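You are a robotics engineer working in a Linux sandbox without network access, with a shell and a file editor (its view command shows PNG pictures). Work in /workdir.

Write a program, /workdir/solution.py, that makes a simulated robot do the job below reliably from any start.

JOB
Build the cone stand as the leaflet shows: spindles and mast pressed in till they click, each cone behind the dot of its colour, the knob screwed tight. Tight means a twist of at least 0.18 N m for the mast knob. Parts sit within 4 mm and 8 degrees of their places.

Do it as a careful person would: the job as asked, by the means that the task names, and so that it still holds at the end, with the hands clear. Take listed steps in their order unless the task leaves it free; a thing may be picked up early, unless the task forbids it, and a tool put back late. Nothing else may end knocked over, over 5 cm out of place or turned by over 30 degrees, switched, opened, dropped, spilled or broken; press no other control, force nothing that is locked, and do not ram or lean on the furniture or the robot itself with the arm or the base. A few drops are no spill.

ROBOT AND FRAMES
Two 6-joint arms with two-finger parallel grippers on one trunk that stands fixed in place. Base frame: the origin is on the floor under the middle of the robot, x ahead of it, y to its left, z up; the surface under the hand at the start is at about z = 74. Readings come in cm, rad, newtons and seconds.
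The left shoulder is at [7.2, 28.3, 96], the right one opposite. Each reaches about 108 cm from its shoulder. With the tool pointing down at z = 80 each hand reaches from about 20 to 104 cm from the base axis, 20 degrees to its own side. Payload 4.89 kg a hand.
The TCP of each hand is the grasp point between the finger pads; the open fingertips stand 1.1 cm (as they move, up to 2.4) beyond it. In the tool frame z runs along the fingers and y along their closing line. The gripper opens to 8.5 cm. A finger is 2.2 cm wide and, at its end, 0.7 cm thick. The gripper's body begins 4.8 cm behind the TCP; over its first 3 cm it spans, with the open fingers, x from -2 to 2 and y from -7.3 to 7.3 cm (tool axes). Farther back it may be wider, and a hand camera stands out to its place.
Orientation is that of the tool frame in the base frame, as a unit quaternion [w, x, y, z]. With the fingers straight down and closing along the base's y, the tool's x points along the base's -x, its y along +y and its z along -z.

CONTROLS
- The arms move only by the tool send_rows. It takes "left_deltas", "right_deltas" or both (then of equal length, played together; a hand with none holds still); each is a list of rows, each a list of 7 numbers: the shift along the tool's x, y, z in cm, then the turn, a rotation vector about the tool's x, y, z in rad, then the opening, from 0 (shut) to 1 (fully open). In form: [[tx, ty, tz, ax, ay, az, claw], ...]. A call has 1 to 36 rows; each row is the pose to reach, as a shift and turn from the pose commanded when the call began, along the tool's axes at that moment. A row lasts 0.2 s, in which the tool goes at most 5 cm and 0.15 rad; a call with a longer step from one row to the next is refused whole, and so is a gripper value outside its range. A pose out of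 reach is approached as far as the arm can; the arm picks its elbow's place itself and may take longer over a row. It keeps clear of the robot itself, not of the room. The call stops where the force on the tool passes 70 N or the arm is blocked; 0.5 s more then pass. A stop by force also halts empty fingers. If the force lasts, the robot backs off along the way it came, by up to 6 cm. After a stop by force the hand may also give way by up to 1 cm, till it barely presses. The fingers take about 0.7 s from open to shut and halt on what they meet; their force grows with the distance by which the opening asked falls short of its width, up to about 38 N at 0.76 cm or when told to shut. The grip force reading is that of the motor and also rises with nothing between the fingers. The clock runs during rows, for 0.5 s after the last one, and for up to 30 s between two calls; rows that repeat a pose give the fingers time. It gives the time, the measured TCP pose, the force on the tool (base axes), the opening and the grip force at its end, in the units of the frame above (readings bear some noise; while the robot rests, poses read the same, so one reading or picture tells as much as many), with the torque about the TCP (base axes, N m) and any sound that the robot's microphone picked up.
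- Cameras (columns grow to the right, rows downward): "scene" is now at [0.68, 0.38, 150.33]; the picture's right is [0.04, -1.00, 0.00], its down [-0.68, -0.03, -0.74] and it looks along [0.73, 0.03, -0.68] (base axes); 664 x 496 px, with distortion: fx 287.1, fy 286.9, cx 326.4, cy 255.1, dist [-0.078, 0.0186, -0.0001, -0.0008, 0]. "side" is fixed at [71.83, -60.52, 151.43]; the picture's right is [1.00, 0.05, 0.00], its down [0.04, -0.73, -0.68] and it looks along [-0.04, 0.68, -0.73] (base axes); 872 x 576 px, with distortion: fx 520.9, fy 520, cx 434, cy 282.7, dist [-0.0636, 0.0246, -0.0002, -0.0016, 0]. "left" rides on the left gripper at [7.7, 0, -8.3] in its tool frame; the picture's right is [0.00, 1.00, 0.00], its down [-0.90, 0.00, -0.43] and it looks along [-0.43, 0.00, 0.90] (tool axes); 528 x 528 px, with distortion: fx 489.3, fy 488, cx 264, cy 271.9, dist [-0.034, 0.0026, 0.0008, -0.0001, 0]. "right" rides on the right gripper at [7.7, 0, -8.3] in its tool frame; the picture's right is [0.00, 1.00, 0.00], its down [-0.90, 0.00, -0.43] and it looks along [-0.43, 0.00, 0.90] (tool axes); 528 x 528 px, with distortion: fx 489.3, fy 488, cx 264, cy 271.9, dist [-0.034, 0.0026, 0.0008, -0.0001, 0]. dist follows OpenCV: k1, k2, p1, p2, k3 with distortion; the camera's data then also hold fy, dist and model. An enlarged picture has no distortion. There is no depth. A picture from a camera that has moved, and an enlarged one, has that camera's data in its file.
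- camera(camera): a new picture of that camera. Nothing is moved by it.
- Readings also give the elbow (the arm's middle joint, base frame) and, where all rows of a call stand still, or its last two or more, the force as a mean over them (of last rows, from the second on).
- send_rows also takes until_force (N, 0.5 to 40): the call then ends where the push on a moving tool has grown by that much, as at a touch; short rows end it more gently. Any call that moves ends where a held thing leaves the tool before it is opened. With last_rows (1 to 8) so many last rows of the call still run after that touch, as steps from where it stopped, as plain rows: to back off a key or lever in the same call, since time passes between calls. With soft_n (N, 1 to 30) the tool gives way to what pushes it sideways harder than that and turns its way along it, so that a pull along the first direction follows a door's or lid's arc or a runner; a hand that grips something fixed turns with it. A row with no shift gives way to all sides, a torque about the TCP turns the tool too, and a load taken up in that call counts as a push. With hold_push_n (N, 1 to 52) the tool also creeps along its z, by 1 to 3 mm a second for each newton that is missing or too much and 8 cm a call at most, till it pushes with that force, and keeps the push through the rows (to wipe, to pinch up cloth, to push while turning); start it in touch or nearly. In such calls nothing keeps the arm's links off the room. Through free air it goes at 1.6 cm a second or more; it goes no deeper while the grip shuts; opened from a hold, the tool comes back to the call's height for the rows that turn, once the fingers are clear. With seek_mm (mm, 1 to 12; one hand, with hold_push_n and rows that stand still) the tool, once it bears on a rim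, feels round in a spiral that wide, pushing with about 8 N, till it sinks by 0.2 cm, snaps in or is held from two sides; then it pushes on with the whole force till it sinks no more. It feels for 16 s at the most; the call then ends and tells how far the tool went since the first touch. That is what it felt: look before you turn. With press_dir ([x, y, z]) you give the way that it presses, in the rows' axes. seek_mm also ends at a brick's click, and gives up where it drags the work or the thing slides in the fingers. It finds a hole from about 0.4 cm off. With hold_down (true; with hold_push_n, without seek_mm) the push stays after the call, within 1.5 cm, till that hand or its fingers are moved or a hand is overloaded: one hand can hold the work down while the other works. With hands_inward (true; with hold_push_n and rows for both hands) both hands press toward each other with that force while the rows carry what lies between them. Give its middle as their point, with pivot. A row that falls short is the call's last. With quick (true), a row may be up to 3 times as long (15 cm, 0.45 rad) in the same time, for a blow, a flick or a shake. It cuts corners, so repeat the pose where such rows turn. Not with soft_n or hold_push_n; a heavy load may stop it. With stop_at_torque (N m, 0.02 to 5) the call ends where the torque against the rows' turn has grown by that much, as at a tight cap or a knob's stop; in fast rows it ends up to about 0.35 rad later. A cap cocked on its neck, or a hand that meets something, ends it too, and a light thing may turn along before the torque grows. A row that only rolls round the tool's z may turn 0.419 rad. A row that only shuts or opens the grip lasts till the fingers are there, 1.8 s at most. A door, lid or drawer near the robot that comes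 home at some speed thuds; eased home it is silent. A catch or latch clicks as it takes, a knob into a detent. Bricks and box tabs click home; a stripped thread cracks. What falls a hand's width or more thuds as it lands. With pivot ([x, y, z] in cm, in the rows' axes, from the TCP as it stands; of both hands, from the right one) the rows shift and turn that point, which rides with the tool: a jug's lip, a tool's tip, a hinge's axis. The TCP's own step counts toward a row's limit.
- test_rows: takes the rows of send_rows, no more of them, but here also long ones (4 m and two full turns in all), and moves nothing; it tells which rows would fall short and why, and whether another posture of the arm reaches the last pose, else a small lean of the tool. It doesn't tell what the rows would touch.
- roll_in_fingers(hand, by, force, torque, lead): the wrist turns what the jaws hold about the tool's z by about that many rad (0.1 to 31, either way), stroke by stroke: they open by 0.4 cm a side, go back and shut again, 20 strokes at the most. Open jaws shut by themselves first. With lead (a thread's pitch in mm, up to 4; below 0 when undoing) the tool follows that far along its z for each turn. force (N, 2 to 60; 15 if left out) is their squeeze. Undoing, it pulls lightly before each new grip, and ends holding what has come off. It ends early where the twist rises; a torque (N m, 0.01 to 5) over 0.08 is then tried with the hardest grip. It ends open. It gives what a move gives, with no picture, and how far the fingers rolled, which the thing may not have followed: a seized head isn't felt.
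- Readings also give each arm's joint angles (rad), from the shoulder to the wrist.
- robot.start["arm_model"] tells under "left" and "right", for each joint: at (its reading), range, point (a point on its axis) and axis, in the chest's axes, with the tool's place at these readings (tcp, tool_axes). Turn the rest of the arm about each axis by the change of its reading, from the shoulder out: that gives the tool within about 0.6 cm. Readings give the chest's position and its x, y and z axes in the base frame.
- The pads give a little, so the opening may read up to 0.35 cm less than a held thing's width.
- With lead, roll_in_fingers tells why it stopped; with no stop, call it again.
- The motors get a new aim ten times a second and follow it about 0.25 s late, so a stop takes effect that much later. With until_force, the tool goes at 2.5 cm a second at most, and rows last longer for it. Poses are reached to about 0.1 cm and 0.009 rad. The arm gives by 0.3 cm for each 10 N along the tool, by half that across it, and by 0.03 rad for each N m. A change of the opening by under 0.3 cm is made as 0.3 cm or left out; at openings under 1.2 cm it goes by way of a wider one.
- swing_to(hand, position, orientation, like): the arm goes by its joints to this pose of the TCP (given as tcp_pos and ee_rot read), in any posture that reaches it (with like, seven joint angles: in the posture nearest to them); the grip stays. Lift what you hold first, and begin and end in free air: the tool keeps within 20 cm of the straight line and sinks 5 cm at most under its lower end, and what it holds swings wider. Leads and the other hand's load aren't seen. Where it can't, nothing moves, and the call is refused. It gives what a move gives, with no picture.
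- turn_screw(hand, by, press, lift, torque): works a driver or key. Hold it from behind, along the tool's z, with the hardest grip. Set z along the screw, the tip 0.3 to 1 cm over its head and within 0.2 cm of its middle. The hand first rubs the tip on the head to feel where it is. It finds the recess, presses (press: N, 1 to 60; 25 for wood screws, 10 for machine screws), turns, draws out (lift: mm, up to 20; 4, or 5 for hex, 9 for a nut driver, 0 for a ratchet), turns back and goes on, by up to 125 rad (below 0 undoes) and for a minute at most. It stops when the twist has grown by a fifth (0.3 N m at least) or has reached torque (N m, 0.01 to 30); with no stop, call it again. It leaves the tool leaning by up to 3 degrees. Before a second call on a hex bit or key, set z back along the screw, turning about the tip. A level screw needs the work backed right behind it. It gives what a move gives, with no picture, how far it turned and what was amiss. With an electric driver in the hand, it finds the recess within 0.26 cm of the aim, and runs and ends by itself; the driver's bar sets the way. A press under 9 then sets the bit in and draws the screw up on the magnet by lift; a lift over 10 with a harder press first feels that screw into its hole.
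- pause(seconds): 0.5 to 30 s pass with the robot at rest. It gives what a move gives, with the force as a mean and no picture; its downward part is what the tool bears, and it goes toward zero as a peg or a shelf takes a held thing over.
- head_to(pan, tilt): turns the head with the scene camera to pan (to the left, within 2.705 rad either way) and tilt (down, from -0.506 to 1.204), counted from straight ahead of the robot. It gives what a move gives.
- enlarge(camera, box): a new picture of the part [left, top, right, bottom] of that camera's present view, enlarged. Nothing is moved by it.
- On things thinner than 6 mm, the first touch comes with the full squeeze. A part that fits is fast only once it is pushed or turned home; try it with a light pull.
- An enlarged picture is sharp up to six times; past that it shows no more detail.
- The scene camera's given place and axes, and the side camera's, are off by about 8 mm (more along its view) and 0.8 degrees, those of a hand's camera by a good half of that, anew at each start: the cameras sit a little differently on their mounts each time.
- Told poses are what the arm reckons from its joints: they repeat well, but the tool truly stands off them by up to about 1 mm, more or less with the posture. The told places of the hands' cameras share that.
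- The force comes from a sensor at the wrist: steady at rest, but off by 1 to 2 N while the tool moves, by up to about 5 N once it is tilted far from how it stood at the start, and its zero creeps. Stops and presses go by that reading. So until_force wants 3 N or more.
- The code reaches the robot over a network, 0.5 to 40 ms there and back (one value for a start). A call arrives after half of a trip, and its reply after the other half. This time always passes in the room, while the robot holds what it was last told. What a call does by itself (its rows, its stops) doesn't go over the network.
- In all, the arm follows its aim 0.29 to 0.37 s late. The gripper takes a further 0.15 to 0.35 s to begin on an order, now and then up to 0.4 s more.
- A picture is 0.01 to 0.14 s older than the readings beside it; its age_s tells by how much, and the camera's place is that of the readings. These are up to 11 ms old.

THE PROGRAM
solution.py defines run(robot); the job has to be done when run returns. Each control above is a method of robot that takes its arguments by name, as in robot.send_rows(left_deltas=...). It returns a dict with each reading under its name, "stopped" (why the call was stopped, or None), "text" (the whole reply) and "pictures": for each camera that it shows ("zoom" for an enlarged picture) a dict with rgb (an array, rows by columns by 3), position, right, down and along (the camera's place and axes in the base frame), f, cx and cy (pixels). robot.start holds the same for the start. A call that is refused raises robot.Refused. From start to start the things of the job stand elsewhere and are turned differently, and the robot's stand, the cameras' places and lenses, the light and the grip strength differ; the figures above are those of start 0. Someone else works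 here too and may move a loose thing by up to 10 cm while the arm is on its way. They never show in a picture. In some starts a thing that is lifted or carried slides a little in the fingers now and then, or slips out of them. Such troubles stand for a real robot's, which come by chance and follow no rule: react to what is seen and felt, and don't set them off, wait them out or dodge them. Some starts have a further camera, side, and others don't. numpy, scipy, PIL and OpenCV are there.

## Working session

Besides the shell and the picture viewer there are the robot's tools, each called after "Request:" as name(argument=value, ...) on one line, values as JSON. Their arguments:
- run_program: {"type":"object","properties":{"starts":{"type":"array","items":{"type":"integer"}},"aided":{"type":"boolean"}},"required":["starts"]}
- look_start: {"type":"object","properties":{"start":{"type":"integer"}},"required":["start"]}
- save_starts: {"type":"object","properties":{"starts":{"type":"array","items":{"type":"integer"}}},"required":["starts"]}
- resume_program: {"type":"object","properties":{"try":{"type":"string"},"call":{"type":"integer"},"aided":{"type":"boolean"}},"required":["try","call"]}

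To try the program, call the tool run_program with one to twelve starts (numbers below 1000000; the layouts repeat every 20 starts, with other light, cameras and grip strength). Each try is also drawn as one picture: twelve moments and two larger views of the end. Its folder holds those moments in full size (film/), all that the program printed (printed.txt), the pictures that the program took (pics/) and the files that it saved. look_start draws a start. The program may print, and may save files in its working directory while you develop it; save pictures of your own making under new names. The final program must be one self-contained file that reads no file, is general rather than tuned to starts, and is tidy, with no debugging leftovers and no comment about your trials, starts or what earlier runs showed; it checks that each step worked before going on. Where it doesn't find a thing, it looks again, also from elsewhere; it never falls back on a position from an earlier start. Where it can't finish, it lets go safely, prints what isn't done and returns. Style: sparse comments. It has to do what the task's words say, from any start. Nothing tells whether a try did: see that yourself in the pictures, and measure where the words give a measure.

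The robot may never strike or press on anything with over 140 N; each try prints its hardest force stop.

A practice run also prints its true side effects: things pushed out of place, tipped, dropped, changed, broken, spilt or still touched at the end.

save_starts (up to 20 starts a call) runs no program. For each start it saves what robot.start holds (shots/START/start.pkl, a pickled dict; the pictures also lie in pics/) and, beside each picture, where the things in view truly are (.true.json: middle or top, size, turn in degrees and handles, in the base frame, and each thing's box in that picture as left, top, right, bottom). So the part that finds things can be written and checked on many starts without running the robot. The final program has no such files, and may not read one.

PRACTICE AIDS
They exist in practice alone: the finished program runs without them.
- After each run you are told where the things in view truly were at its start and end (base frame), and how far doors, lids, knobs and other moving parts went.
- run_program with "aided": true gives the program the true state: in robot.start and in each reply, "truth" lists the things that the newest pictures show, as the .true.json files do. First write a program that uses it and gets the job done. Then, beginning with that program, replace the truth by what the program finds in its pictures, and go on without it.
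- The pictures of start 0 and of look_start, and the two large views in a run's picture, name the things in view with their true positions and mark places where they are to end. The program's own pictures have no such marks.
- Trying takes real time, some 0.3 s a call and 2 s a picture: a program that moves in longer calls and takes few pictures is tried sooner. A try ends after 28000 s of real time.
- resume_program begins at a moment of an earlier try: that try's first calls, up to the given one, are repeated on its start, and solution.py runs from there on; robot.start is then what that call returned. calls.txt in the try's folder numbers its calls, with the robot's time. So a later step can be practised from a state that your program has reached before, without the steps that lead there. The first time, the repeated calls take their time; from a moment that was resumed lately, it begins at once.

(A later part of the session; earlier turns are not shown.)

```bash
cd /workdir && cat src/c_vision.py; cat dev.py t_show.py t_hunt.py
```

```text
# Vision

MOUNT = Pose([7.67, 0, -8.26], pitch(np.radians(-25.5)) @ spin(np.pi / 2))
SIGHT = np.r_[0.08, 0.16, 0.28, np.arange(0.45, 70, 0.35)]
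PROFILE = np.arange(-14, 14.1, 0.5)
WIDE = 8, 4, 2, 1, 0.8

# Ranges of log(red / green), log(blue / green) and log(brightness), each less that of the mat.
COLOURS = {'mat': ((-0.17, -0.12, -2), (0.14, 0.1, 0.7)),
           'white': ((0.17, 0.03, -0.3), (0.43, 0.25, 3)),
           'grey': ((0.16, 0.06, -3), (0.43, 0.28, 0.6)),
           'black': ((0.18, 0.06, -3), (0.43, 0.28, 0.1)),
           'metal': ((0.12, -0.2, -3), (0.55, 0.25, 3)),
           'red': ((0.65, -0.15, -3), (3, 0.4, 3)),
           'yellow': ((0.2, -3, -3), (0.8, -0.25, 3)),
           'blue': ((-0.5, 0.35, -3), (0.25, 3, 3)),
           'teal': ((-3, 0.05, -3), (-0.15, 0.33, 3))}


def sample(image, pixels):
    flat = pixels.reshape(-1, pixels.shape[-2], 2).astype(np.float32)
    values = cv2.remap(image, flat, None, cv2.INTER_LINEAR, borderMode=cv2.BORDER_REPLICATE)
    return values.reshape(pixels.shape[:-1] + image.shape[2:])


class View:
    """A hand camera's picture. The mount is the hand's, so a later calibration applies to it too."""

    def __init__(self, hand, picture):
        axes = np.array([picture['right'], picture['down'], picture['along']]).T
        self.hand, self.tool = hand, Pose(hand.pose.p, turn(rotvec(axes @ MOUNT.R.T)))
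        self.fingers = fingers(hand.width, hand.width)
        self.focal = np.array([picture['f'], picture['fy']])
        self.centre = np.array([picture['cx'], picture['cy']])
        self.dist = picture['dist']
        rgb = cv2.GaussianBlur(picture['rgb'].astype(np.float32), (0, 0), 0.7)
        self.size = np.array(rgb.shape[1::-1])
        self.slopes = [cv2.Scharr(rgb, -1, *d, scale=1 / 32) for d in ((1, 0), (0, 1))]
        self.grain = max(1.5, 2 * np.median(norm(self.slopes[0])))
        logs = np.log(rgb + 12)
        self.tones = np.dstack([logs[..., 0] - logs[..., 1], logs[..., 2] - logs[..., 1], logs.mean(-1)])

    def past_fingers(self, dimmed=()):
        """1 where the view is free, 0 on the fingers and a half on the dimmed bodies."""
        free = np.ones(self.size[::-1], np.float32)
        for shape, pose in [*dimmed, (self.fingers, self.tool)]:
            for piece in shape.solids:
                corners = self.project(pose.place(piece.skin(9 if isinstance(piece, Block) else 0.8)))
                cv2.fillConvexPoly(free, cv2.convexHull(np.int32(corners)), 0.5 * (shape is not self.fingers))
        return free

    def mask(self, colour):
        low, high = self.hand.mat_tone + np.array(COLOURS[colour])
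        return cv2.inRange(self.tones, low, high).astype(np.float32) / 255

    def directions(self, blur):
        """Each pixel's edge direction, as the cosine and sine of twice its angle, faded where edges are weak."""
        gx, gy = self.slopes
        xx, yy, xy = (cv2.GaussianBlur((a * b).sum(-1), (0, 0), blur) for a, b in ((gx, gx), (gy, gy), (gx, gy)))
        return np.float32(np.dstack([xx - yy, 2 * xy]) / (xx + yy + 6 * self.grain ** 2)[..., None])

    @property
    def camera(self):
        return self.tool @ self.hand.mount

    def project(self, points, camera=None):
        q = (camera or self.camera).local(points)
        depth = np.maximum(q[..., 2], 0.1)
        x, y = np.clip(q[..., 0] / depth, -2, 2), np.clip(q[..., 1] / depth, -2, 2)
        k1, k2, p1, p2, _ = self.dist
        r = x * x + y * y
        gain = 1 + r * (k1 + k2 * r) + 2 * (p1 * y + p2 * x)
        return np.stack([x * gain + p2 * r, y * gain + p1 * r], -1) * self.focal + self.centre

    def framed(self, pixels):
        inside = (pixels > 3) & (pixels < self.size - 4)
        return inside[..., 0] & inside[..., 1]

    def hidden(self, points, bodies, margin):
        sight = unit(self.camera.p - points)
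        covered = np.zeros(len(points), bool)
        for shape, pose in bodies:
            offset = pose.place(shape.middle) - points
            along = (offset * sight).sum(1)
            near = norm(offset - np.maximum(along, 0)[:, None] * sight) < shape.radius + margin
            if near.any():
                steps = SIGHT[(SIGHT > along[near].min() - shape.radius) & (SIGHT < along[near].max() + shape.radius)]
                rays = pose.local(points[near])[:, None] + steps[:, None] * (sight[near] @ pose.R)[:, None]
                covered[near] |= shape.contains(rays, margin).any(1)
        return covered

    def outline(self, shape, pose, others=None):
        """The visible edge points, their normals in the picture, and the share that nothing else hides."""
        points, tangents = shape.edges(pose.local(self.camera.p))
        points, tangents = pose.place(points), tangents @ pose.R.T
        own = ~self.hidden(points, [(shape, pose)], -0.02)
        points, tangents = points[own], tangents[own]
        pixels = self.project(points)
        along = (self.project(points + 0.01 * tangents) - pixels) * 100
        keep = self.framed(pixels) & (norm(along) > 2)
        if others is not None:
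            keep[keep] = ~self.hidden(points[keep], [(self.fingers, self.tool), *others], 0.08)
        return points[keep], unit(along[keep])[:, ::-1] * [1, -1], keep.mean()

    def peaks(self, pixels, normals):
        """Places and strengths of the picture's edges along each normal."""
        places = pixels[:, None] + PROFILE[:, None] * normals[:, None]
        gx, gy = (sample(slope, places) for slope in self.slopes)
        nx, ny = normals.T[..., None, None]
        across, along = norm(gx * nx + gy * ny), norm(gy * nx - gx * ny)
        before, value, after = across[:, :-4], across[:, 2:-2], across[:, 4:]
        is_peak = (value >= across[:, 1:-3]) & (value > across[:, 3:-1]) & (value > before) & (value > after)
        offset = PROFILE[2:-2] + 0.5 * (after - before) / np.maximum(2 * value - before - after, 1e-3) * is_peak
        strength = value ** 2 / (value ** 2 + self.grain ** 2 + 4 * along[:, 2:-2] ** 2)
        return offset, is_peak * strength ** 2 * (value / (value.max(1, keepdims=True) + 1e-3)) ** 0.25


class Sighting:
    """A pose, with how well its edges match in the two views that suit it best: all, and in the worst direction."""

    def __init__(self, pose, matches=()):
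        self.pose, self.matches = pose, [match for match, _ in matches]
        self.match, self.worst = np.mean(sorted(matches)[-2:], 0) if matches else (0, 0)


def by_direction(normals):
    """How much each edge point counts toward each of eight directions in the picture."""
    return (normals @ circle(1, 0, 16)[:8, :2].T) ** 4 + 1e-4


def fit(shape, guess, views, slack, others=(), frame=np.eye(3), pivot=None, widths=(4, 2, 1, 0.8), seen=0.2):
    """Moves the shape till its edges lie on those of the pictures that show at least the share seen of them.

    slack is the expected error of the guess: shifts along, then turns about, the axes of frame."""
    slack = np.array(slack, float)
    pivot = guess.place(shape.middle) if pivot is None else pivot
    state = np.zeros(6)

    def posed(change):
        shift, twist = (change * slack).reshape(2, 3) @ frame.T
        return guess.turned(twist, pivot).shifted(shift)

    for width in widths:
        pose, nudged, rows = posed(state), [posed(state + d) for d in np.eye(6) * 0.01], {}
        for view in views:
            points, normals, share = view.outline(shape, pose, others)
            if len(points) >= 12 and share >= seen:
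                pixels, local = view.project(points), pose.local(points)
                moved = view.project(np.array([other.place(local) for other in nudged]))
                rows[view] = normals, ((moved - pixels) * normals).sum(-1).T * 100, *view.peaks(pixels, normals)
        if not rows:
            return Sighting(guess)
        views = list(rows)
        normals, slopes, offsets, strengths = (np.vstack(column) for column in zip(*rows.values()))
        step = np.zeros(6)
        for _ in range(6):
            pull = strengths * np.exp(-0.5 * ((offsets - (slopes @ step)[:, None]) / width) ** 2)
            total = pull.sum(1) + 1e-9
            weighted = slopes.T * total / (total + 0.15) / max(width, 1.5) ** 2
            target = (pull * offsets).sum(1) / total
            step = np.linalg.solve(weighted @ slopes + np.eye(6), weighted @ target - state)
        state = state + step
    facing = by_direction(normals)
    cuts = np.cumsum([len(row[0]) for row in rows.values()])[:-1]
    return Sighting(posed(state), [(match.mean(), (match @ weights / weights.sum(0)).min())
                                   for match, weights in zip(np.split(pull.max(1), cuts), np.split(facing, cuts))])


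def square_grid(half, step):
    ticks = np.arange(-int(half / step), int(half / step) + 1) * step
    return np.stack(np.meshgrid(ticks, ticks, 0), -1).reshape(-1, 3)


def agreement(directions, pixels, normals):
    """For each set of pixels, how well the picture's edges there lie across the normals."""
    (nx, ny), weights = normals.T, by_direction(normals)
    edges = sample(directions, pixels).reshape(len(pixels), -1)
    scores = edges * np.c_[nx * nx - ny * ny, 2 * nx * ny].ravel() @ np.repeat(weights / weights.sum(0), 2, 0)
    return (scores.mean(1) + scores.min(1)) / 2


def search(shape, view, stances, centre, radius, known=(), barred=None, count=10):
    """The poses that look most like the shape: one of the stances, its body shifted to within radius of centre."""
    coarse = 2.5 if shape is BASE else 1
    mask, directions = view.mask(shape.colour_at(stances[0])), view.directions(coarse)
    colour = cv2.GaussianBlur(mask * view.past_fingers(known), (0, 0), 1)
    core, halo = (shape.pieces[0].probes(margin) for margin in (0, 0.9))
    stances = [stance.shifted(-stance.place(core.mean(0)) * FLAT) for stance in stances]

    tile = min(radius, 2)
    tiles = square_grid(radius + tile - 0.01, 2 * tile) + centre * FLAT
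    middles = tiles + stances[0].place(core.mean(0))
    pixels, scales = view.project(middles), view.focal[0] / norm(middles - view.camera.p)
    to_colour = sample(cv2.distanceTransform(np.uint8(colour < 0.5), cv2.DIST_L2, 3), pixels) / scales
    shown = (np.abs(pixels / view.size - 0.5) < 0.55).all(1) & (to_colour < 4)
    tiles = tiles[shown & (barred[cells(tiles)] < 6) if barred is not None else shown]
    spots = tiles[:, None, None] + square_grid(tile, min(0.5 * coarse, 1))[:, None]
    promising = []
    for stance in stances if len(tiles) else ():
        inside, outside = (sample(colour, view.project(spots + stance.place(p))).mean(-1) for p in (core, halo))
        ranks = np.where(inside > 0.35, inside - 0.6 * outside, 0).max(1)
        promising += [(rank, stance.shifted(shift)) for rank, shift in zip(ranks, tiles) if rank > 0]

    hits = []
    for _, pose in sorted(promising, key=lambda item: -item[0])[:150 if shape is BASE else 500]:
        points, normals, share = view.outline(shape, pose)
        if len(points) < 20 or share < 0.4:
            continue
        every = len(points) // 80 + 1
        points, normals = np.vstack([points[::every], pose.place(core)]), normals[::every]
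        shifts = square_grid(tile, max(0.07, 1.5 * coarse * norm(points.mean(0) - view.camera.p) / view.focal[0]))
        pixels = view.project(points)
        slopes = np.array([view.project(points + axis) - pixels for axis in np.eye(3)]).reshape(3, -1)
        edge, body = np.split(pixels + (shifts @ slopes).reshape(len(shifts), -1, 2), [len(normals)], 1)
        score = agreement(directions, edge, normals) * share * np.sqrt(sample(colour, body).mean(1))
        if barred is not None:
            score *= barred[cells(pose.place(shape.middle) + shifts)] == 0
        hits.append((score.max(), pose.shifted(shifts[score.argmax()])))

    best = []
    for score, pose in sorted(hits, key=lambda item: -item[0]):
        rivals = sum(norm(pose.place(shape.middle) - other.place(shape.middle)) < 1.5 for other in best)
        if score > 0.08 and len(best) < count and rivals < (1 if len(stances) == 1 else 3):
            best.append(pose)
    return best


def triangulate(shape, pose, seen_in, views, others):
    """Shifts and tips a pose in the ways that one view cannot tell apart, till it suits the other views."""
    middle = pose.place(shape.middle)
    ray = unit(middle - seen_in.camera.p)
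    across = unit(np.cross(ray, seen_in.camera.R[:, 0]))
    tips = square_grid(0.45, min(0.3 / shape.radius, 0.1))[:, :2] @ [across, np.cross(ray, across)]
    changes = np.array([np.r_[depth * ray, tip] for depth in np.arange(-3.5, 2, 0.25) for tip in tips])
    scores = -0.1 * norm(changes[:, 3:])
    for view in views:
        points, normals, share = view.outline(shape, pose, others)
        if view is not seen_in and share > 0.3:
            points, normals = (rows[::len(rows) // 60 + 1] for rows in (points, normals))
            pixels = view.project(points)
            moves = [*np.eye(3)[:, None], *np.cross(np.eye(3)[:, None], points - middle)]
            slopes = np.array([view.project(points + 0.01 * move) - pixels for move in moves]).reshape(6, -1) * 100
            scores += agreement(view.directions(1.5), pixels + (changes @ slopes).reshape(len(changes), -1, 2), normals)
    shift, tip = changes[scores.argmax()].reshape(2, 3)
    return pose.turned(tip, middle).shifted(shift)


def follow_slide(shape, pose, pivot, view):
    """Finds a part that is held at pivot, where it may have slid up or down in the fingers, or swung between them.

    One view tells little along its own direction, so the plainest kind of slide that fits is taken."""
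    across = view.tool.R[:, 1]
    frame = np.c_[np.cross(across, -UP), across, -UP]

    def score(sighting):
        return (sighting.match + sighting.worst) / 2

    def best_fit(drops, swings, leeway):
        leeway = [0.04, 0.08, leeway[0], 0.008, leeway[1], 0.005]
        return max((fit(shape, pose.turned(angle * across, pivot).raised(-drop), [view], leeway, frame=frame,
                        pivot=pivot - drop * UP) for drop in drops for angle in swings), key=score)

    drops, swings = np.arange(-2, 4) * 0.4, np.arange(-4, 5) * 0.08
    best = best_fit([0], [0], (0.06, 0.004))
    for sighting, gain in (best_fit(drops, [0], (0.3, 0.004)), 0.06), (best_fit([0], swings, (0.08, 0.04)), 0.08):
        best = sighting if score(sighting) > score(best) + gain else best
    if score(best) < 0.28:
        both = best_fit(drops, 1.5 * swings, (0.3, 0.06))
        best = both if score(both) > score(best) + 0.15 else best
    return best


def overlap(shape, pose, view):
    """How well the shape's silhouette covers one patch of its colour: their intersection over their union."""
    free = view.past_fingers([(shape, pose)])
    mask = cv2.morphologyEx(np.uint8(view.mask(shape.colour_at(pose)) * (free > 0)), cv2.MORPH_OPEN, np.ones((3, 3)))
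    patches, body = cv2.connectedComponents(mask)[1], free == 0.5
    patch = patches == 1 + np.bincount(patches[body], minlength=2)[1:].argmax()
    return (patch & body).sum() / max((patch | body).sum(), 1)


def tint(shape, pose, view):
    """The share of the shape's body that has its colour."""
    pixels = view.project(pose.place(shape.pieces[0].probes(0)))
    return sample(view.mask(shape.colour_at(pose)), pixels).mean()
import pickle,json,numpy as np,cv2,glob,time,sys
np.set_printoptions(precision=3,suppress=True,linewidth=200)
for f in sorted(glob.glob('/workdir/'+__import__('os').environ.get('SRC','src')+'/*.py')): exec(compile(open(f).read(),f,'exec'))
STARTS=[0,1,2,3,4,5,8,9,11,13,16,18]
class FakeHand:
    def __init__(s,side): s.side=side; s.mount=MOUNT
    def set(s,last):
        s.pose=Pose(last[s.side+'_tcp_pos'],Rotation.from_quat(np.roll(last[s.side+'_ee_rot'],-1)).as_matrix()); s.width=last[s.side+'_gripper_width']; return s
def load(path,mounts=None):
    start,rec=pickle.load(open(path,'rb')); H={k:FakeHand(k) for k in ('left','right')}; V=[]
    for e in rec:
        side,last,r=e[:3]; v=View(H[side].set(last),r['pictures'][side]); v.tag=e[3] if len(e)>3 else 'cal'; v.truth=r.get('truth'); v.raw=r['pictures'][side]['rgb']; V.append(v)
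    for h in H.values():
        c=[v for v in V if v.hand is h][0].tones; h.mat_tone=np.median(c[(c[...,0]<-.1)&(c[...,1]<.1)],0)
    if mounts:
        for k in H: H[k].mount=Pose(*mounts[k])
    return start,H,V
def load13(s): return load(f'/workdir/runs/013_start{s}/rec.pkl',pickle.load(open(f'/workdir/cal/{s}.pkl','rb')))
NAMES={'cone stand base':'base','spindle':'spindle','felt pad':'pad','cone holder':'holder','embroidery cone':'cone','square mast':'mast','thread guide':'guide','mast knob':'knob'}
def truths(T):
    out=[]; cones=iter(CONE_COLOURS)
    for t in T:
        k=NAMES[t['name']]; p=np.r_[t['centre'][:2],t['foot_top_z'][0]]; R=spin(np.radians(t['yaw']))
        sh=BASE if k=="base" else ({"spindle":SPINDLE,"pad":PAD,"holder":HOLDER,"mast":MAST,"guide":GUIDE,"knob":KNOB}.get(k) or CONES[next(cones)]).shape
        if k=='guide': p=p+R@[0,2.45,0]; R=R@spin(-np.pi/2)
        out.append((k,sh,Pose(p,R),t))
    return out
def draw(view,items,around=None,half=None,size=400,others=()):
    if around is None: c=np.array([263.5,263.5]); h=264
    else: c=view.project(np.array(around)); h=half*489/norm(view.camera.p-around)
    k=size/(2*h); M=np.array([[k,0,size/2-k*c[0]],[0,k,size/2-k*c[1]]])
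    im=cv2.warpAffine(view.raw,M,(size,size),flags=cv2.INTER_CUBIC)
    for sh,po in items:
        pts,n,_=view.outline(sh,po,others)
        for u in view.project(pts): cv2.circle(im,tuple(np.round((M@np.r_[u,1])*16).astype(int)),14,(255,0,255),-1,cv2.LINE_AA,4)
    return im
def label(im,t): cv2.putText(im,t,(3,14),0,.45,(0,0,0),3); cv2.putText(im,t,(3,14),0,.45,(255,255,0),1); return im
def sheet(ims,cols,path='/workdir/v/a.png'):
    while len(ims)%cols: ims.append(ims[0]*0)
    cv2.imwrite(path,np.vstack([np.hstack(ims[i:i+cols]) for i in range(0,len(ims),cols)])[...,::-1])
import os,copy
class Pic(dict):
    def __missing__(s,k):
        if k=='rgb': return cv2.imread(s['file'])[...,::-1].copy()
        raise KeyError(k)
def record(run):
    start,rec=pickle.load(open(run+'/rec.pkl','rb'))[:2]
    files=sorted(f for f in glob.glob(run+'/pics/*.png') if not os.path.basename(f).startswith('000')); files.sort(key=lambda f:int(os.path.basename(f).split('_')[0])); k=0
    for e in rec:
        if e[0]=='camera':
            for c,p in list(e[2]['pictures'].items()): e[2]['pictures'][c]=Pic(p,file=files[k])
            k+=1
    return start,rec
class Replay:
    class Refused(Exception): pass
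    def __init__(s,run): s.start,s.rec=record(run); s.i=0
    def __getattr__(s,name):
        def call(**k):
            e=s.rec[s.i]; s.i+=1; assert e[0]==name,(s.i,e[0],name); return e[2]
        return call
def runviews(run):
    """views of a run by call number, the builder after calibration (parts not found), truth at the start"""
    start,rec=record(run); r=Replay(run); b=Builder(r); b.scene.take_stock=lambda *a,**k:None; cache=run+'/cal.pkl'
    H={h.side:h for h in b.hands}; V={}
    if os.path.exists(cache): m=pickle.load(open(cache,'rb'))
    else:
        b.survey()
        m={k:(h.mount.p,h.mount.R,h.mat_tone) for k,h in H.items()}; m['base']=b.scene.base.p,b.scene.base.R; m['n']=r.i; pickle.dump(m,open(cache,'wb'))
    b=Builder(r); H={h.side:h for h in b.hands}
    for k,h in H.items(): h.mount=Pose(*m[k][:2]); h.mat_tone=m[k][2]
    b.scene.set_base(Pose(*m['base']))
    class Lazy(dict):
        def __getitem__(s,i):
            v=dict.__getitem__(s,i)
            if not isinstance(v,View):
                h,reply,p=v; old=h.reply; h.reply=reply; v=View(h,p); v.raw=p['rgb']; v.truth=rec[i-1][2].get('truth'); h.reply=old; s[i]=v
            return v
    V=Lazy()
    for i,e in enumerate(rec):
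        if e[0]=='camera':
            c=e[1]['camera']; V[i+1]=(H[c],H[c].reply,e[2]['pictures'][c])
        else:
            side='left' if 'left_deltas' in e[1] or e[1].get('hand')=='left' else 'right'; H[side].reply=e[2]
    sv=[V[i] for i in V if i<=m['n']]; b.views,b.close=sv[:-10],sv[-10:]; b.scene.table=Table(sv,b.scene.base)
    lay=int(run.split('start')[1].strip('/'))%20
    T={}
    for f in glob.glob(f'/workdir/shots/{lay}/pics/*.true.json'):
        j=json.load(open(f)); j=j['things'] if isinstance(j,dict) else j
        if len(j)>len(T): T=j
    return b,V,truths(T)
from dev import *
run=sys.argv[1]; start,rec=record('runs/'+run); ims=[]
size=int(sys.argv[2]); cols=int(sys.argv[3])
for n in map(int,sys.argv[4:]):
    while rec[n-1][0]!='camera': n+=1
    p=list(rec[n-1][2]['pictures'].values())[0]; ims.append(label(cv2.resize(p['rgb'],(size,size),interpolation=cv2.INTER_AREA),str(n)))
sheet(ims,cols)
from dev import *
import dev
_s=open('/workdir/src/f_scene.py').read(); _k="                if self.could_rest(kind, fine.pose, relief):\n"; assert _k in _s
exec(_s.replace(_k,"                DBG(kind,view,rough,fine,self.could_rest(kind, fine.pose, relief))\n"+_k),dev.__dict__); Scene=dev.Scene
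TN={'cone holder':HOLDER,'square mast':MAST,'mast knob':KNOB,'spindle':SPINDLE,'felt pad':PAD,'thread guide':GUIDE}
def scene_at(run,calls,kind,cache={}):
    """scene from the truth of the given views; parts of this kind that are not upright or are near `lost` have no pose"""
    if run not in cache: cache[run]=runviews('runs/'+run)
    b,V,T0=cache[run]; sc=Scene(); sc.table=b.scene.table; sc.set_base(b.scene.base); sc.first_views=b.views+b.close
    views=[V[n] for n in calls]; things=[]
    for v in views[::-1]:
        for t in v.truth:
            if not any(u['name']==t['name'] and norm(np.array(u['centre'])-t['centre'])<.5 for u in things): things.append(t)
    sc.table.add(views); true=[]; cones=list(CONES.values())
    for t in things:
        if t['name']=='cone stand base': continue
        k=TN.get(t['name']) or next(c for c in sorted(cones,key=lambda c:-max(tint(c.shape,Pose(np.array(t['centre'])-4.2*UP),v) for v in views)))
        p=np.r_[t['centre'][:2],t['foot_top_z'][0]]; R=spin(np.radians(t['yaw']))
        if k is GUIDE: p=p+R@[0,2.45,0]; R=R@spin(-np.pi/2)
        off=sc.base.local(p); seated=t['tilt']<5 and min(norm(off[:2]-h) for h in HOLES+[SOCKET])<.5
        if k is kind and not seated and (t['tilt']>3 or KIT[k]==1 or not any(norm(np.array(u[3]['centre'])-t['centre'])<.5 for u in T0)): true.append(t); continue
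        if t['tilt']>5 and not(k is PAD and t['tilt']>175): continue
        if sc.missing(k):
            part=sc.missing(k)[0]; part.pose=Pose(p,R)
            if seated: part.seat=sc.base.inverse()@part.pose
    for part in sc.missing(kind)[max(1,len(true)):]: part.pose=Pose([0,0,0])
    return sc,views,true
CASES=[('020_start10',(515,517),MAST),('020_start6',(436,438),MAST),('020_start6',(445,447),MAST),('020_start6',(569,571),GUIDE),('020_start6',(569,571),SPINDLE),('020_start10',(515,517),SPINDLE),('020_start10',(84,86),SPINDLE),('020_start6',(96,98),SPINDLE),
 ('020_start10',(875,877),GUIDE),('020_start10',(1004,1006),KNOB),('020_start10',(1004,1006),GUIDE),('020_start10',(84,86),PAD),('020_start6',(96,98),PAD),
 ('027_start73',(92,94),SPINDLE),('027_start73',(101,103),SPINDLE),('027_start63',(624,626),GUIDE),('027_start62',(591,593),KNOB),('027_start68',(75,77),SPINDLE),('027_start69',(474,476),KNOB)]
if __name__=='__main__':
    import dev; ims=[]
    for k in list(map(int,sys.argv[1:])) or range(len(CASES)):
        run,calls,kind=CASES[k]; sc,views,true=scene_at(run,calls,kind); t=time.time(); out=[]
        if not true: print(k,'no truth'); continue
        c=np.array(true[0]['centre']); parts=sc.missing(kind)
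        def DBG(kind,view,rough,fine,ok):
            m=fine.pose.place(kind.shape.middle); d=min(norm(m-u['centre']) for u in true)
            sco=(quality(kind,rough)+2*quality(kind,fine))/3-sc.handicap(kind,fine,views,sc.relief())
            out.append((sco,'%s s%.2f r%.2f/%.2f f%.2f/%.2f n%d d%.1f ax%.2f'%('T' if d<1.9 else 'F',sco,rough.match,rough.worst,fine.match,fine.worst,len(fine.matches),d,fine.pose.axis[2]),ok))
        dev.DBG=DBG
        sc.find(kind,views,c+[3,2,0],22,[.6],[0,*kind.rests])
        print(k,run,kind.name,'tilt',[u['tilt'] for u in true],[p.pose and round(float(min(norm(p.middle-u['centre']) for u in true)),2) for p in parts],'%.0fs'%(time.time()-t))
        out.sort(reverse=True); print('     ',*[o[1]+'!'*(not o[2]) for o in out if o[1][0]=='T'][:1],'|',*[o[1] for o in out if o[1][0]=='F' and o[2]][:2],sep='  ',flush=True)
        ims+=[label(draw(v,[(p.shape,p.pose) for p in parts if p.pose],c,11,300),str(k)) for v in views]
    sheet(ims,4,'/workdir/v/%s.png'%os.environ.get('OUT','a'))
```

```bash
cd /workdir && cat src/a_geometry.py src/d_hand.py; for r in 62 63 69 73; do echo == $r; grep -n 'DROP\|GAVE' runs/028_start$r/log.txt | cut -c1-150; done; ls runs/028_start63
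```

```text
"""Builds the cone stand as its leaflet shows. Lengths are in cm, angles in rad."""
import contextlib
import functools
import itertools
import re

import cv2
import numpy as np
from scipy import ndimage
from scipy.optimize import least_squares
from scipy.spatial.transform import Rotation

UP = np.array([0., 0., 1.])
FLAT = np.array([1., 1., 0.])
DOWN = np.diag([-1., 1., -1.])
TABLE_MIDDLE = np.array([70., 0, 74])


class Trouble(Exception):
    """A step went wrong and may be tried again."""


class BaseMoved(Trouble):
    pass


class GiveUp(Trouble):
    pass


def turn(vector):
    return Rotation.from_rotvec(vector).as_matrix()


def rotvec(matrix):
    return Rotation.from_matrix(matrix).as_rotvec()


def spin(angle):
    return turn([0, 0, angle])


def pitch(angle):
    return turn([0, angle, 0])


def norm(vectors):
    return np.linalg.norm(vectors, axis=-1)


def unit(vectors):
    return vectors / (norm(vectors)[..., None] + 1e-12)


def wrap(angle):
    return (angle + np.pi) % (2 * np.pi) - np.pi


def swing(start, end):
    """The shortest rotation vector between two directions."""
    axis = np.cross(start, end)
    return unit(axis) * np.arctan2(norm(axis), start @ end)


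def angle_between(first, second):
    return np.arccos(np.clip(first @ second, -1, 1))


def first(items):
    return items[0]


class Pose:
    def __init__(self, p=(0, 0, 0), R=np.eye(3)):
        self.p, self.R = np.array(p, float), R

    def __matmul__(self, other):
        return Pose(self.place(other.p), self.R @ other.R)

    @property
    def axis(self):
        return self.R[:, 2]

    def inverse(self):
        return Pose(-self.p @ self.R, self.R.T)

    def place(self, points):
        return np.asarray(points) @ self.R.T + self.p

    def local(self, points):
        return (points - self.p) @ self.R

    def shifted(self, shift):
        return Pose(self.p + shift, self.R)

    def turned(self, twist, pivot):
        return Pose(pivot, turn(twist)) @ self.shifted(-pivot)

    def raised(self, height):
        return self.shifted(height * UP)

    def at_height(self, z):
        return self.raised(z - self.p[2])


def turns(count):
    return [Pose(R=spin(2 * np.pi * k / count)) for k in range(count)]


# The arms

ROLL_LIMIT = 2.8
LINK_SKIN = 6.5 * np.vstack([-UP, circle(0.7, -0.7, 6), circle(1, 0, 8)])


class Hand:
    def __init__(self, robot, side):
        self.robot, self.side, self.reply = robot, side, robot.start
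        self.opening = min(self.width, FULL_OPENING)
        self.mount, self.mat_tone = MOUNT, None
        self.load, self.grip, self.hold = None, None, None
        self.sounds = []

        model = robot.start['arm_model'][side]
        joints, tcp = (np.array(model[key]) + robot.start['chest position'] for key in ('point', 'tcp'))
        across = np.array(model['axis'][1]) * np.sign(model['axis'][1][1])
        axis = np.array(model['tool_axes'])[:, 2]
        self.shoulder = joints[0]
        self.links = norm(np.cross(joints[[3, 4]] - joints[[1, 3]], across))
        self.wrist_aside = (joints[5] - joints[0]) @ across
        self.wrist_ahead = (tcp - joints[5]) @ unit(np.cross(axis, across))
        self.tool_length = (tcp - joints[5]) @ axis
        self.home = Pose([42, 50 * np.sign(self.shoulder[1]), self.shoulder[2] + 13], DOWN)

    def read(self, name):
        return np.array(self.reply[f'{self.side}_{name}'], float)

    @property
    def pose(self):
        return Pose(self.read('tcp_pos'), Rotation.from_quat(np.roll(self.read('ee_rot'), -1)).as_matrix())

    @property
    def width(self):
        return float(self.read('gripper_width'))

    @property
    def clicked(self):
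        return self.sounds[-1:] in (['snap'], ['click'])

    def carried(self, tool):
        return [(self.load.shape, tool @ self.hold)] if self.load else []

    def joints(self, pose):
        """The wrist's three joints for a tool pose, from the tool back, and the arm's heading."""
        wrist = pose.p - self.tool_length * pose.axis
        x, y, _ = wrist - self.shoulder
        heading = np.arctan2(y, x) - np.arcsin(self.wrist_aside / max(np.hypot(x, y), 15))
        across = np.array([-np.sin(heading), np.cos(heading), 0])
        knuckle = wrist - self.wrist_ahead * unit(np.cross(pose.axis, across))
        return wrist, knuckle, knuckle - self.wrist_aside * across, heading

    def spare_reach(self, pose):
        return self.links.sum() - norm(self.joints(pose)[2] - self.shoulder)

    def headroom(self, pose):
        """How far the tool can sink before the wrist or the forearm comes near the table."""
        return min(joint[2] for joint in self.joints(pose)[:3]) - TABLE_MIDDLE[2] - 9.5

    def roll(self, pose):
        wrist, knuckle = self.joints(pose)[:2]
        x, y, _ = (knuckle - wrist) @ pose.R
        return np.arctan2(y, x)

    def within_reach(self, pose, spare=0.5):
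        while (lack := spare - self.spare_reach(pose)) > 0:
            pose = pose.shifted(-(lack + 0.05) * unit((pose.p - self.shoulder) * FLAT))
        return pose

    def body(self, pose, jaws):
        """Points on the fingers, the gripper, the wrist and the forearm."""
        wrist, knuckle, end, _ = self.joints(pose)
        reach, (upper, fore) = end - self.shoulder, self.links
        along = min((upper ** 2 - fore ** 2) / (2 * norm(reach)) + norm(reach) / 2, upper)
        upward = unit(UP - unit(reach) * unit(reach)[2])
        elbow = self.shoulder + along * unit(reach) + np.sqrt(upper ** 2 - along ** 2) * upward
        chain = [(wrist + 5 * pose.axis, wrist, 2), (wrist, knuckle, 4), (knuckle, end, 5), (end, elbow, 12)]
        links = (np.vstack([np.linspace(*link) for link in chain])[:, None] + LINK_SKIN).reshape(-1, 3)
        return np.vstack([pose.place(jaws.skin), pose.place(PALM.skin), links])

    def path(self, start, end):
        """Poses a row apart. The tool turns the way that keeps the wrist within its range."""
        ends = []
        for pose in start, end:
            lean = swing(-UP, pose.axis)
            level, heading = turn(-lean) @ pose.R @ DOWN, self.joints(pose)[3]
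            ends.append(np.r_[pose.p, lean, heading + wrap(np.arctan2(level[1, 0], level[0, 0]) - heading)])
        change = ends[1] - ends[0]
        count = int(max(norm(change[:3]) / 3.5, (norm(change[3:6]) + abs(change[6])) / 0.135)) + 1
        states = np.linspace(*ends, count + 1)[1:]
        return [self.within_reach(Pose(s[:3], turn(s[3:6]) @ spin(s[6]) @ DOWN)) for s in states]

    def play(self, steps, openings, **options):
        rows = np.c_[np.array(steps, float), np.broadcast_to(openings, len(steps)) / FULL_OPENING]
        try:
            self.reply = self.robot.send_rows(**{f'{self.side}_deltas': rows.tolist()}, **options)
        except self.robot.Refused as refusal:
            raise Trouble(f'a move was refused: {refusal}') from refusal

    def send(self, steps, openings=None, **options):
        """Plays steps, each a shift and a rotation vector in the tool's axes. Tells whether the call was stopped."""
        self.play(steps, self.opening if openings is None else openings, **options)
        for text in self.reply['text'].splitlines():
            if text.startswith('heard'):
                self.sounds += re.findall('snap|click|pop|crack', text)
        if re.search('leant on|something outside', self.reply['text']):
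            self.play([np.r_[2.5 * UP @ self.pose.R, 0, 0, 0]] * 2, self.opening)
            raise Trouble(f'the {self.side} arm touched something')
        return self.reply['stopped'] is not None

    def follow(self, poses, **options):
        back = self.pose.inverse()
        steps = [back @ pose for pose in poses]
        return self.send([np.r_[step.p, rotvec(step.R)] for step in steps], **options)

    def go(self, goal):
        for _ in range(5):
            poses = self.path(self.pose, goal)
            if self.follow(poses[:21] + poses[:21][-1:] * 2):
                raise Trouble(f'the {self.side} hand was stopped: {self.reply["stopped"]}')
            if len(poses) <= 21 and norm(self.pose.p - poses[-1].p) < 0.6:
                return
        raise Trouble(f'the {self.side} hand does not get where it should')

    def settle(self, goal, point=(0, 0, 0), within=0.08):
        """Goes to goal and corrects till the given point of the tool is where it should be."""
        for _ in range(3):
            error = goal.place(point) - self.pose.place(point)
            if norm(rotvec(goal.R @ self.pose.R.T)) > 0.011 or norm(error) > 1:
                self.go(goal)
            elif norm(error * [1, 1, 0.3]) > within:
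                self.follow([self.pose.shifted(error)] * 3)
        if norm((goal.place(point) - self.pose.place(point)) * FLAT) > 0.4:
            raise Trouble(f'the {self.side} hand does not reach its aim')

    def rise(self, z):
        if self.pose.p[2] < z - 0.7:
            self.go(self.pose.at_height(z))

    def lower(self, z, force=5, gently=0.6):
        """Sinks straight to z, slowly over the last stretch, or till it touches. Gives how far it fell short."""
        for _ in range(3):
            pose = self.pose
            drop = min(pose.p[2] - z, self.headroom(pose))
            if drop <= 0:
                break
            fast = max(drop - gently, 0)
            depths = np.r_[np.linspace(0, fast, int(np.ceil(fast / 2)) + 1)[1:],
                           np.linspace(fast, drop, int(np.ceil((drop - fast) / 0.15)) + 1)[1:], drop]
            self.follow([pose.raised(-depth) for depth in depths], until_force=force)
            if 'left the tool' not in (self.reply['stopped'] or '') or self.read('wrist_force')[2] > force / 2:
                break
        return self.pose.p[2] - z

    def press(self, force, rows=8, way=-UP, **options):
        self.send(np.zeros((rows, 6)), hold_push_n=force, press_dir=(way @ self.pose.R).tolist(), **options)

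    def is_fast(self):
        """Pulls lightly, and tells whether the held part stays where it is."""
        z = self.pose.p[2]
        self.press(3.5, rows=5, way=UP)
        return self.pose.p[2] - z < 0.7

    def roll_by(self, angle, **options):
        angles = np.linspace(0, angle, int(abs(angle) / 0.41) + 2)
        self.send([(0, 0, 0, 0, 0, a) for a in [*angles[1:], angle]], **options)

    def set_opening(self, opening):
        if opening != self.opening:
            self.opening = opening
            for _ in range(3):
                if not self.send(np.zeros((1, 6))):
                    break

    def squeeze(self, opening):
        """Closes slowly on a soft part, which a quick grip would bounce off."""
        start, self.opening = self.opening, opening
        for openings in np.linspace(start, opening, 8)[[*range(1, 8), 7, 7]], [opening] * 2:
            self.send(np.zeros((len(openings), 6)), openings)

    def look(self):
        view = View(self, self.robot.camera(camera=self.side)['pictures'][self.side])
        green = (view.tones[..., 0] < -0.1) & (view.tones[..., 1] < 0.1)
        if self.mat_tone is None and green.any():
            self.mat_tone = np.median(view.tones[green], 0)
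        return view
== 62
99: 69 137.0 DROP spindle [72.92 -6.01 85.47] ax[0. 0. 1.] yaw-29
518:323 632.8 ==== GAVE UP the spindle would not go into its place
== 63
129: 88 166.9 DROP spindle [74.88 -2.46 85.42] ax[-0.  0.  1.] yaw-28
253:170 323.5 DROP felt pad [74.71 17.46 85.86] ax[-0. -0.  1.] yaw-15
371:244 450.8 DROP cone holder [71.28 -5.12 85.34] ax[ 0. -0.  1.] yaw-22
479:312 579.2 DROP cone [ 73.68 -20.09  85.43] ax[ 0. -0.  1.] yaw-15
591:380 697.1 DROP mast [76.4  -4.44 85.42] ax[0. 0. 1.] yaw8
774:509 1369.4 ==== GAVE UP the mast was not found
792:520 1418.8 DROP thread guide [76.49 -4.38 95.71] ax[0. 0. 1.] yaw-172
1237:822 2243.9 ==== GAVE UP the thread guide was not found
1255:833 2268.5 DROP knob [ 69.04 -22.73  89.04] ax[0. 0. 1.] yaw60
== 69
100: 70 129.9 DROP spindle [74.97 25.9  85.47] ax[ 0. -0.  1.] yaw-6
200:136 246.5 DROP felt pad [69.74 11.26 85.89] ax[ 0.01 -0.    1.  ] yaw-66
317:209 367.2 DROP cone holder [69.66 13.34 85.53] ax[-0. -0.  1.] yaw-58
461:298 522.9 DROP cone [73.28 -9.02 85.49] ax[ 0. -0.  1.] yaw0
547:351 607.4 DROP mast [75.57 -6.79 85.45] ax[ 0. -0.  1.] yaw-2
683:422 796.2 ==== GAVE UP the mast would not go into its place
709:438 866.7 DROP thread guide [ 70.38 -18.53  89.15] ax[-0. -0.  1.] yaw-121
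1136:709 1565.9 ==== GAVE UP the thread guide would not go into its place
1155:721 1605.3 DROP knob [68.16 -8.55 91.84] ax[-0. -0.  1.] yaw106
1561:1003 2242.1 ==== GAVE UP the knob would not go into its place
== 73
114: 80 147.5 DROP spindle [64.05 32.57 85.43] ax[0. 0. 1.] yaw8
214:146 265.9 DROP felt pad [71.63 25.21 85.95] ax[0. 0. 1.] yaw-0
361:238 421.8 DROP cone holder [61.71 34.04 85.51] ax[0. 0. 1.] yaw74
503:326 574.4 DROP cone [68.34  7.23 85.52] ax[-0.  0.  1.] yaw57
646:418 739.2 DROP mast [75.22  0.65 85.47] ax[0. 0. 1.] yaw-2
840:532 1186.5 ==== GAVE UP the mast would not go into its place
920:592 1358.8 DROP thread guide [71.91 -7.66 90.91] ax[0. 0. 1.] yaw-139
1327:851 1886.5 ==== GAVE UP the thread guide would not go into its place
1347:864 1911.5 DROP knob [ 60.76 -21.06  82.78] ax[ 0. -0.  1.] yaw15
calls.txt
film
film.png
log.txt
pics
printed.txt
rec.pkl
solution.py
```

```bash
cd /workdir && OMP_NUM_THREADS=1 python3 t_show.py 028_start63 500 3 386 388 390 392 461 463
```

```text
(no output)
```

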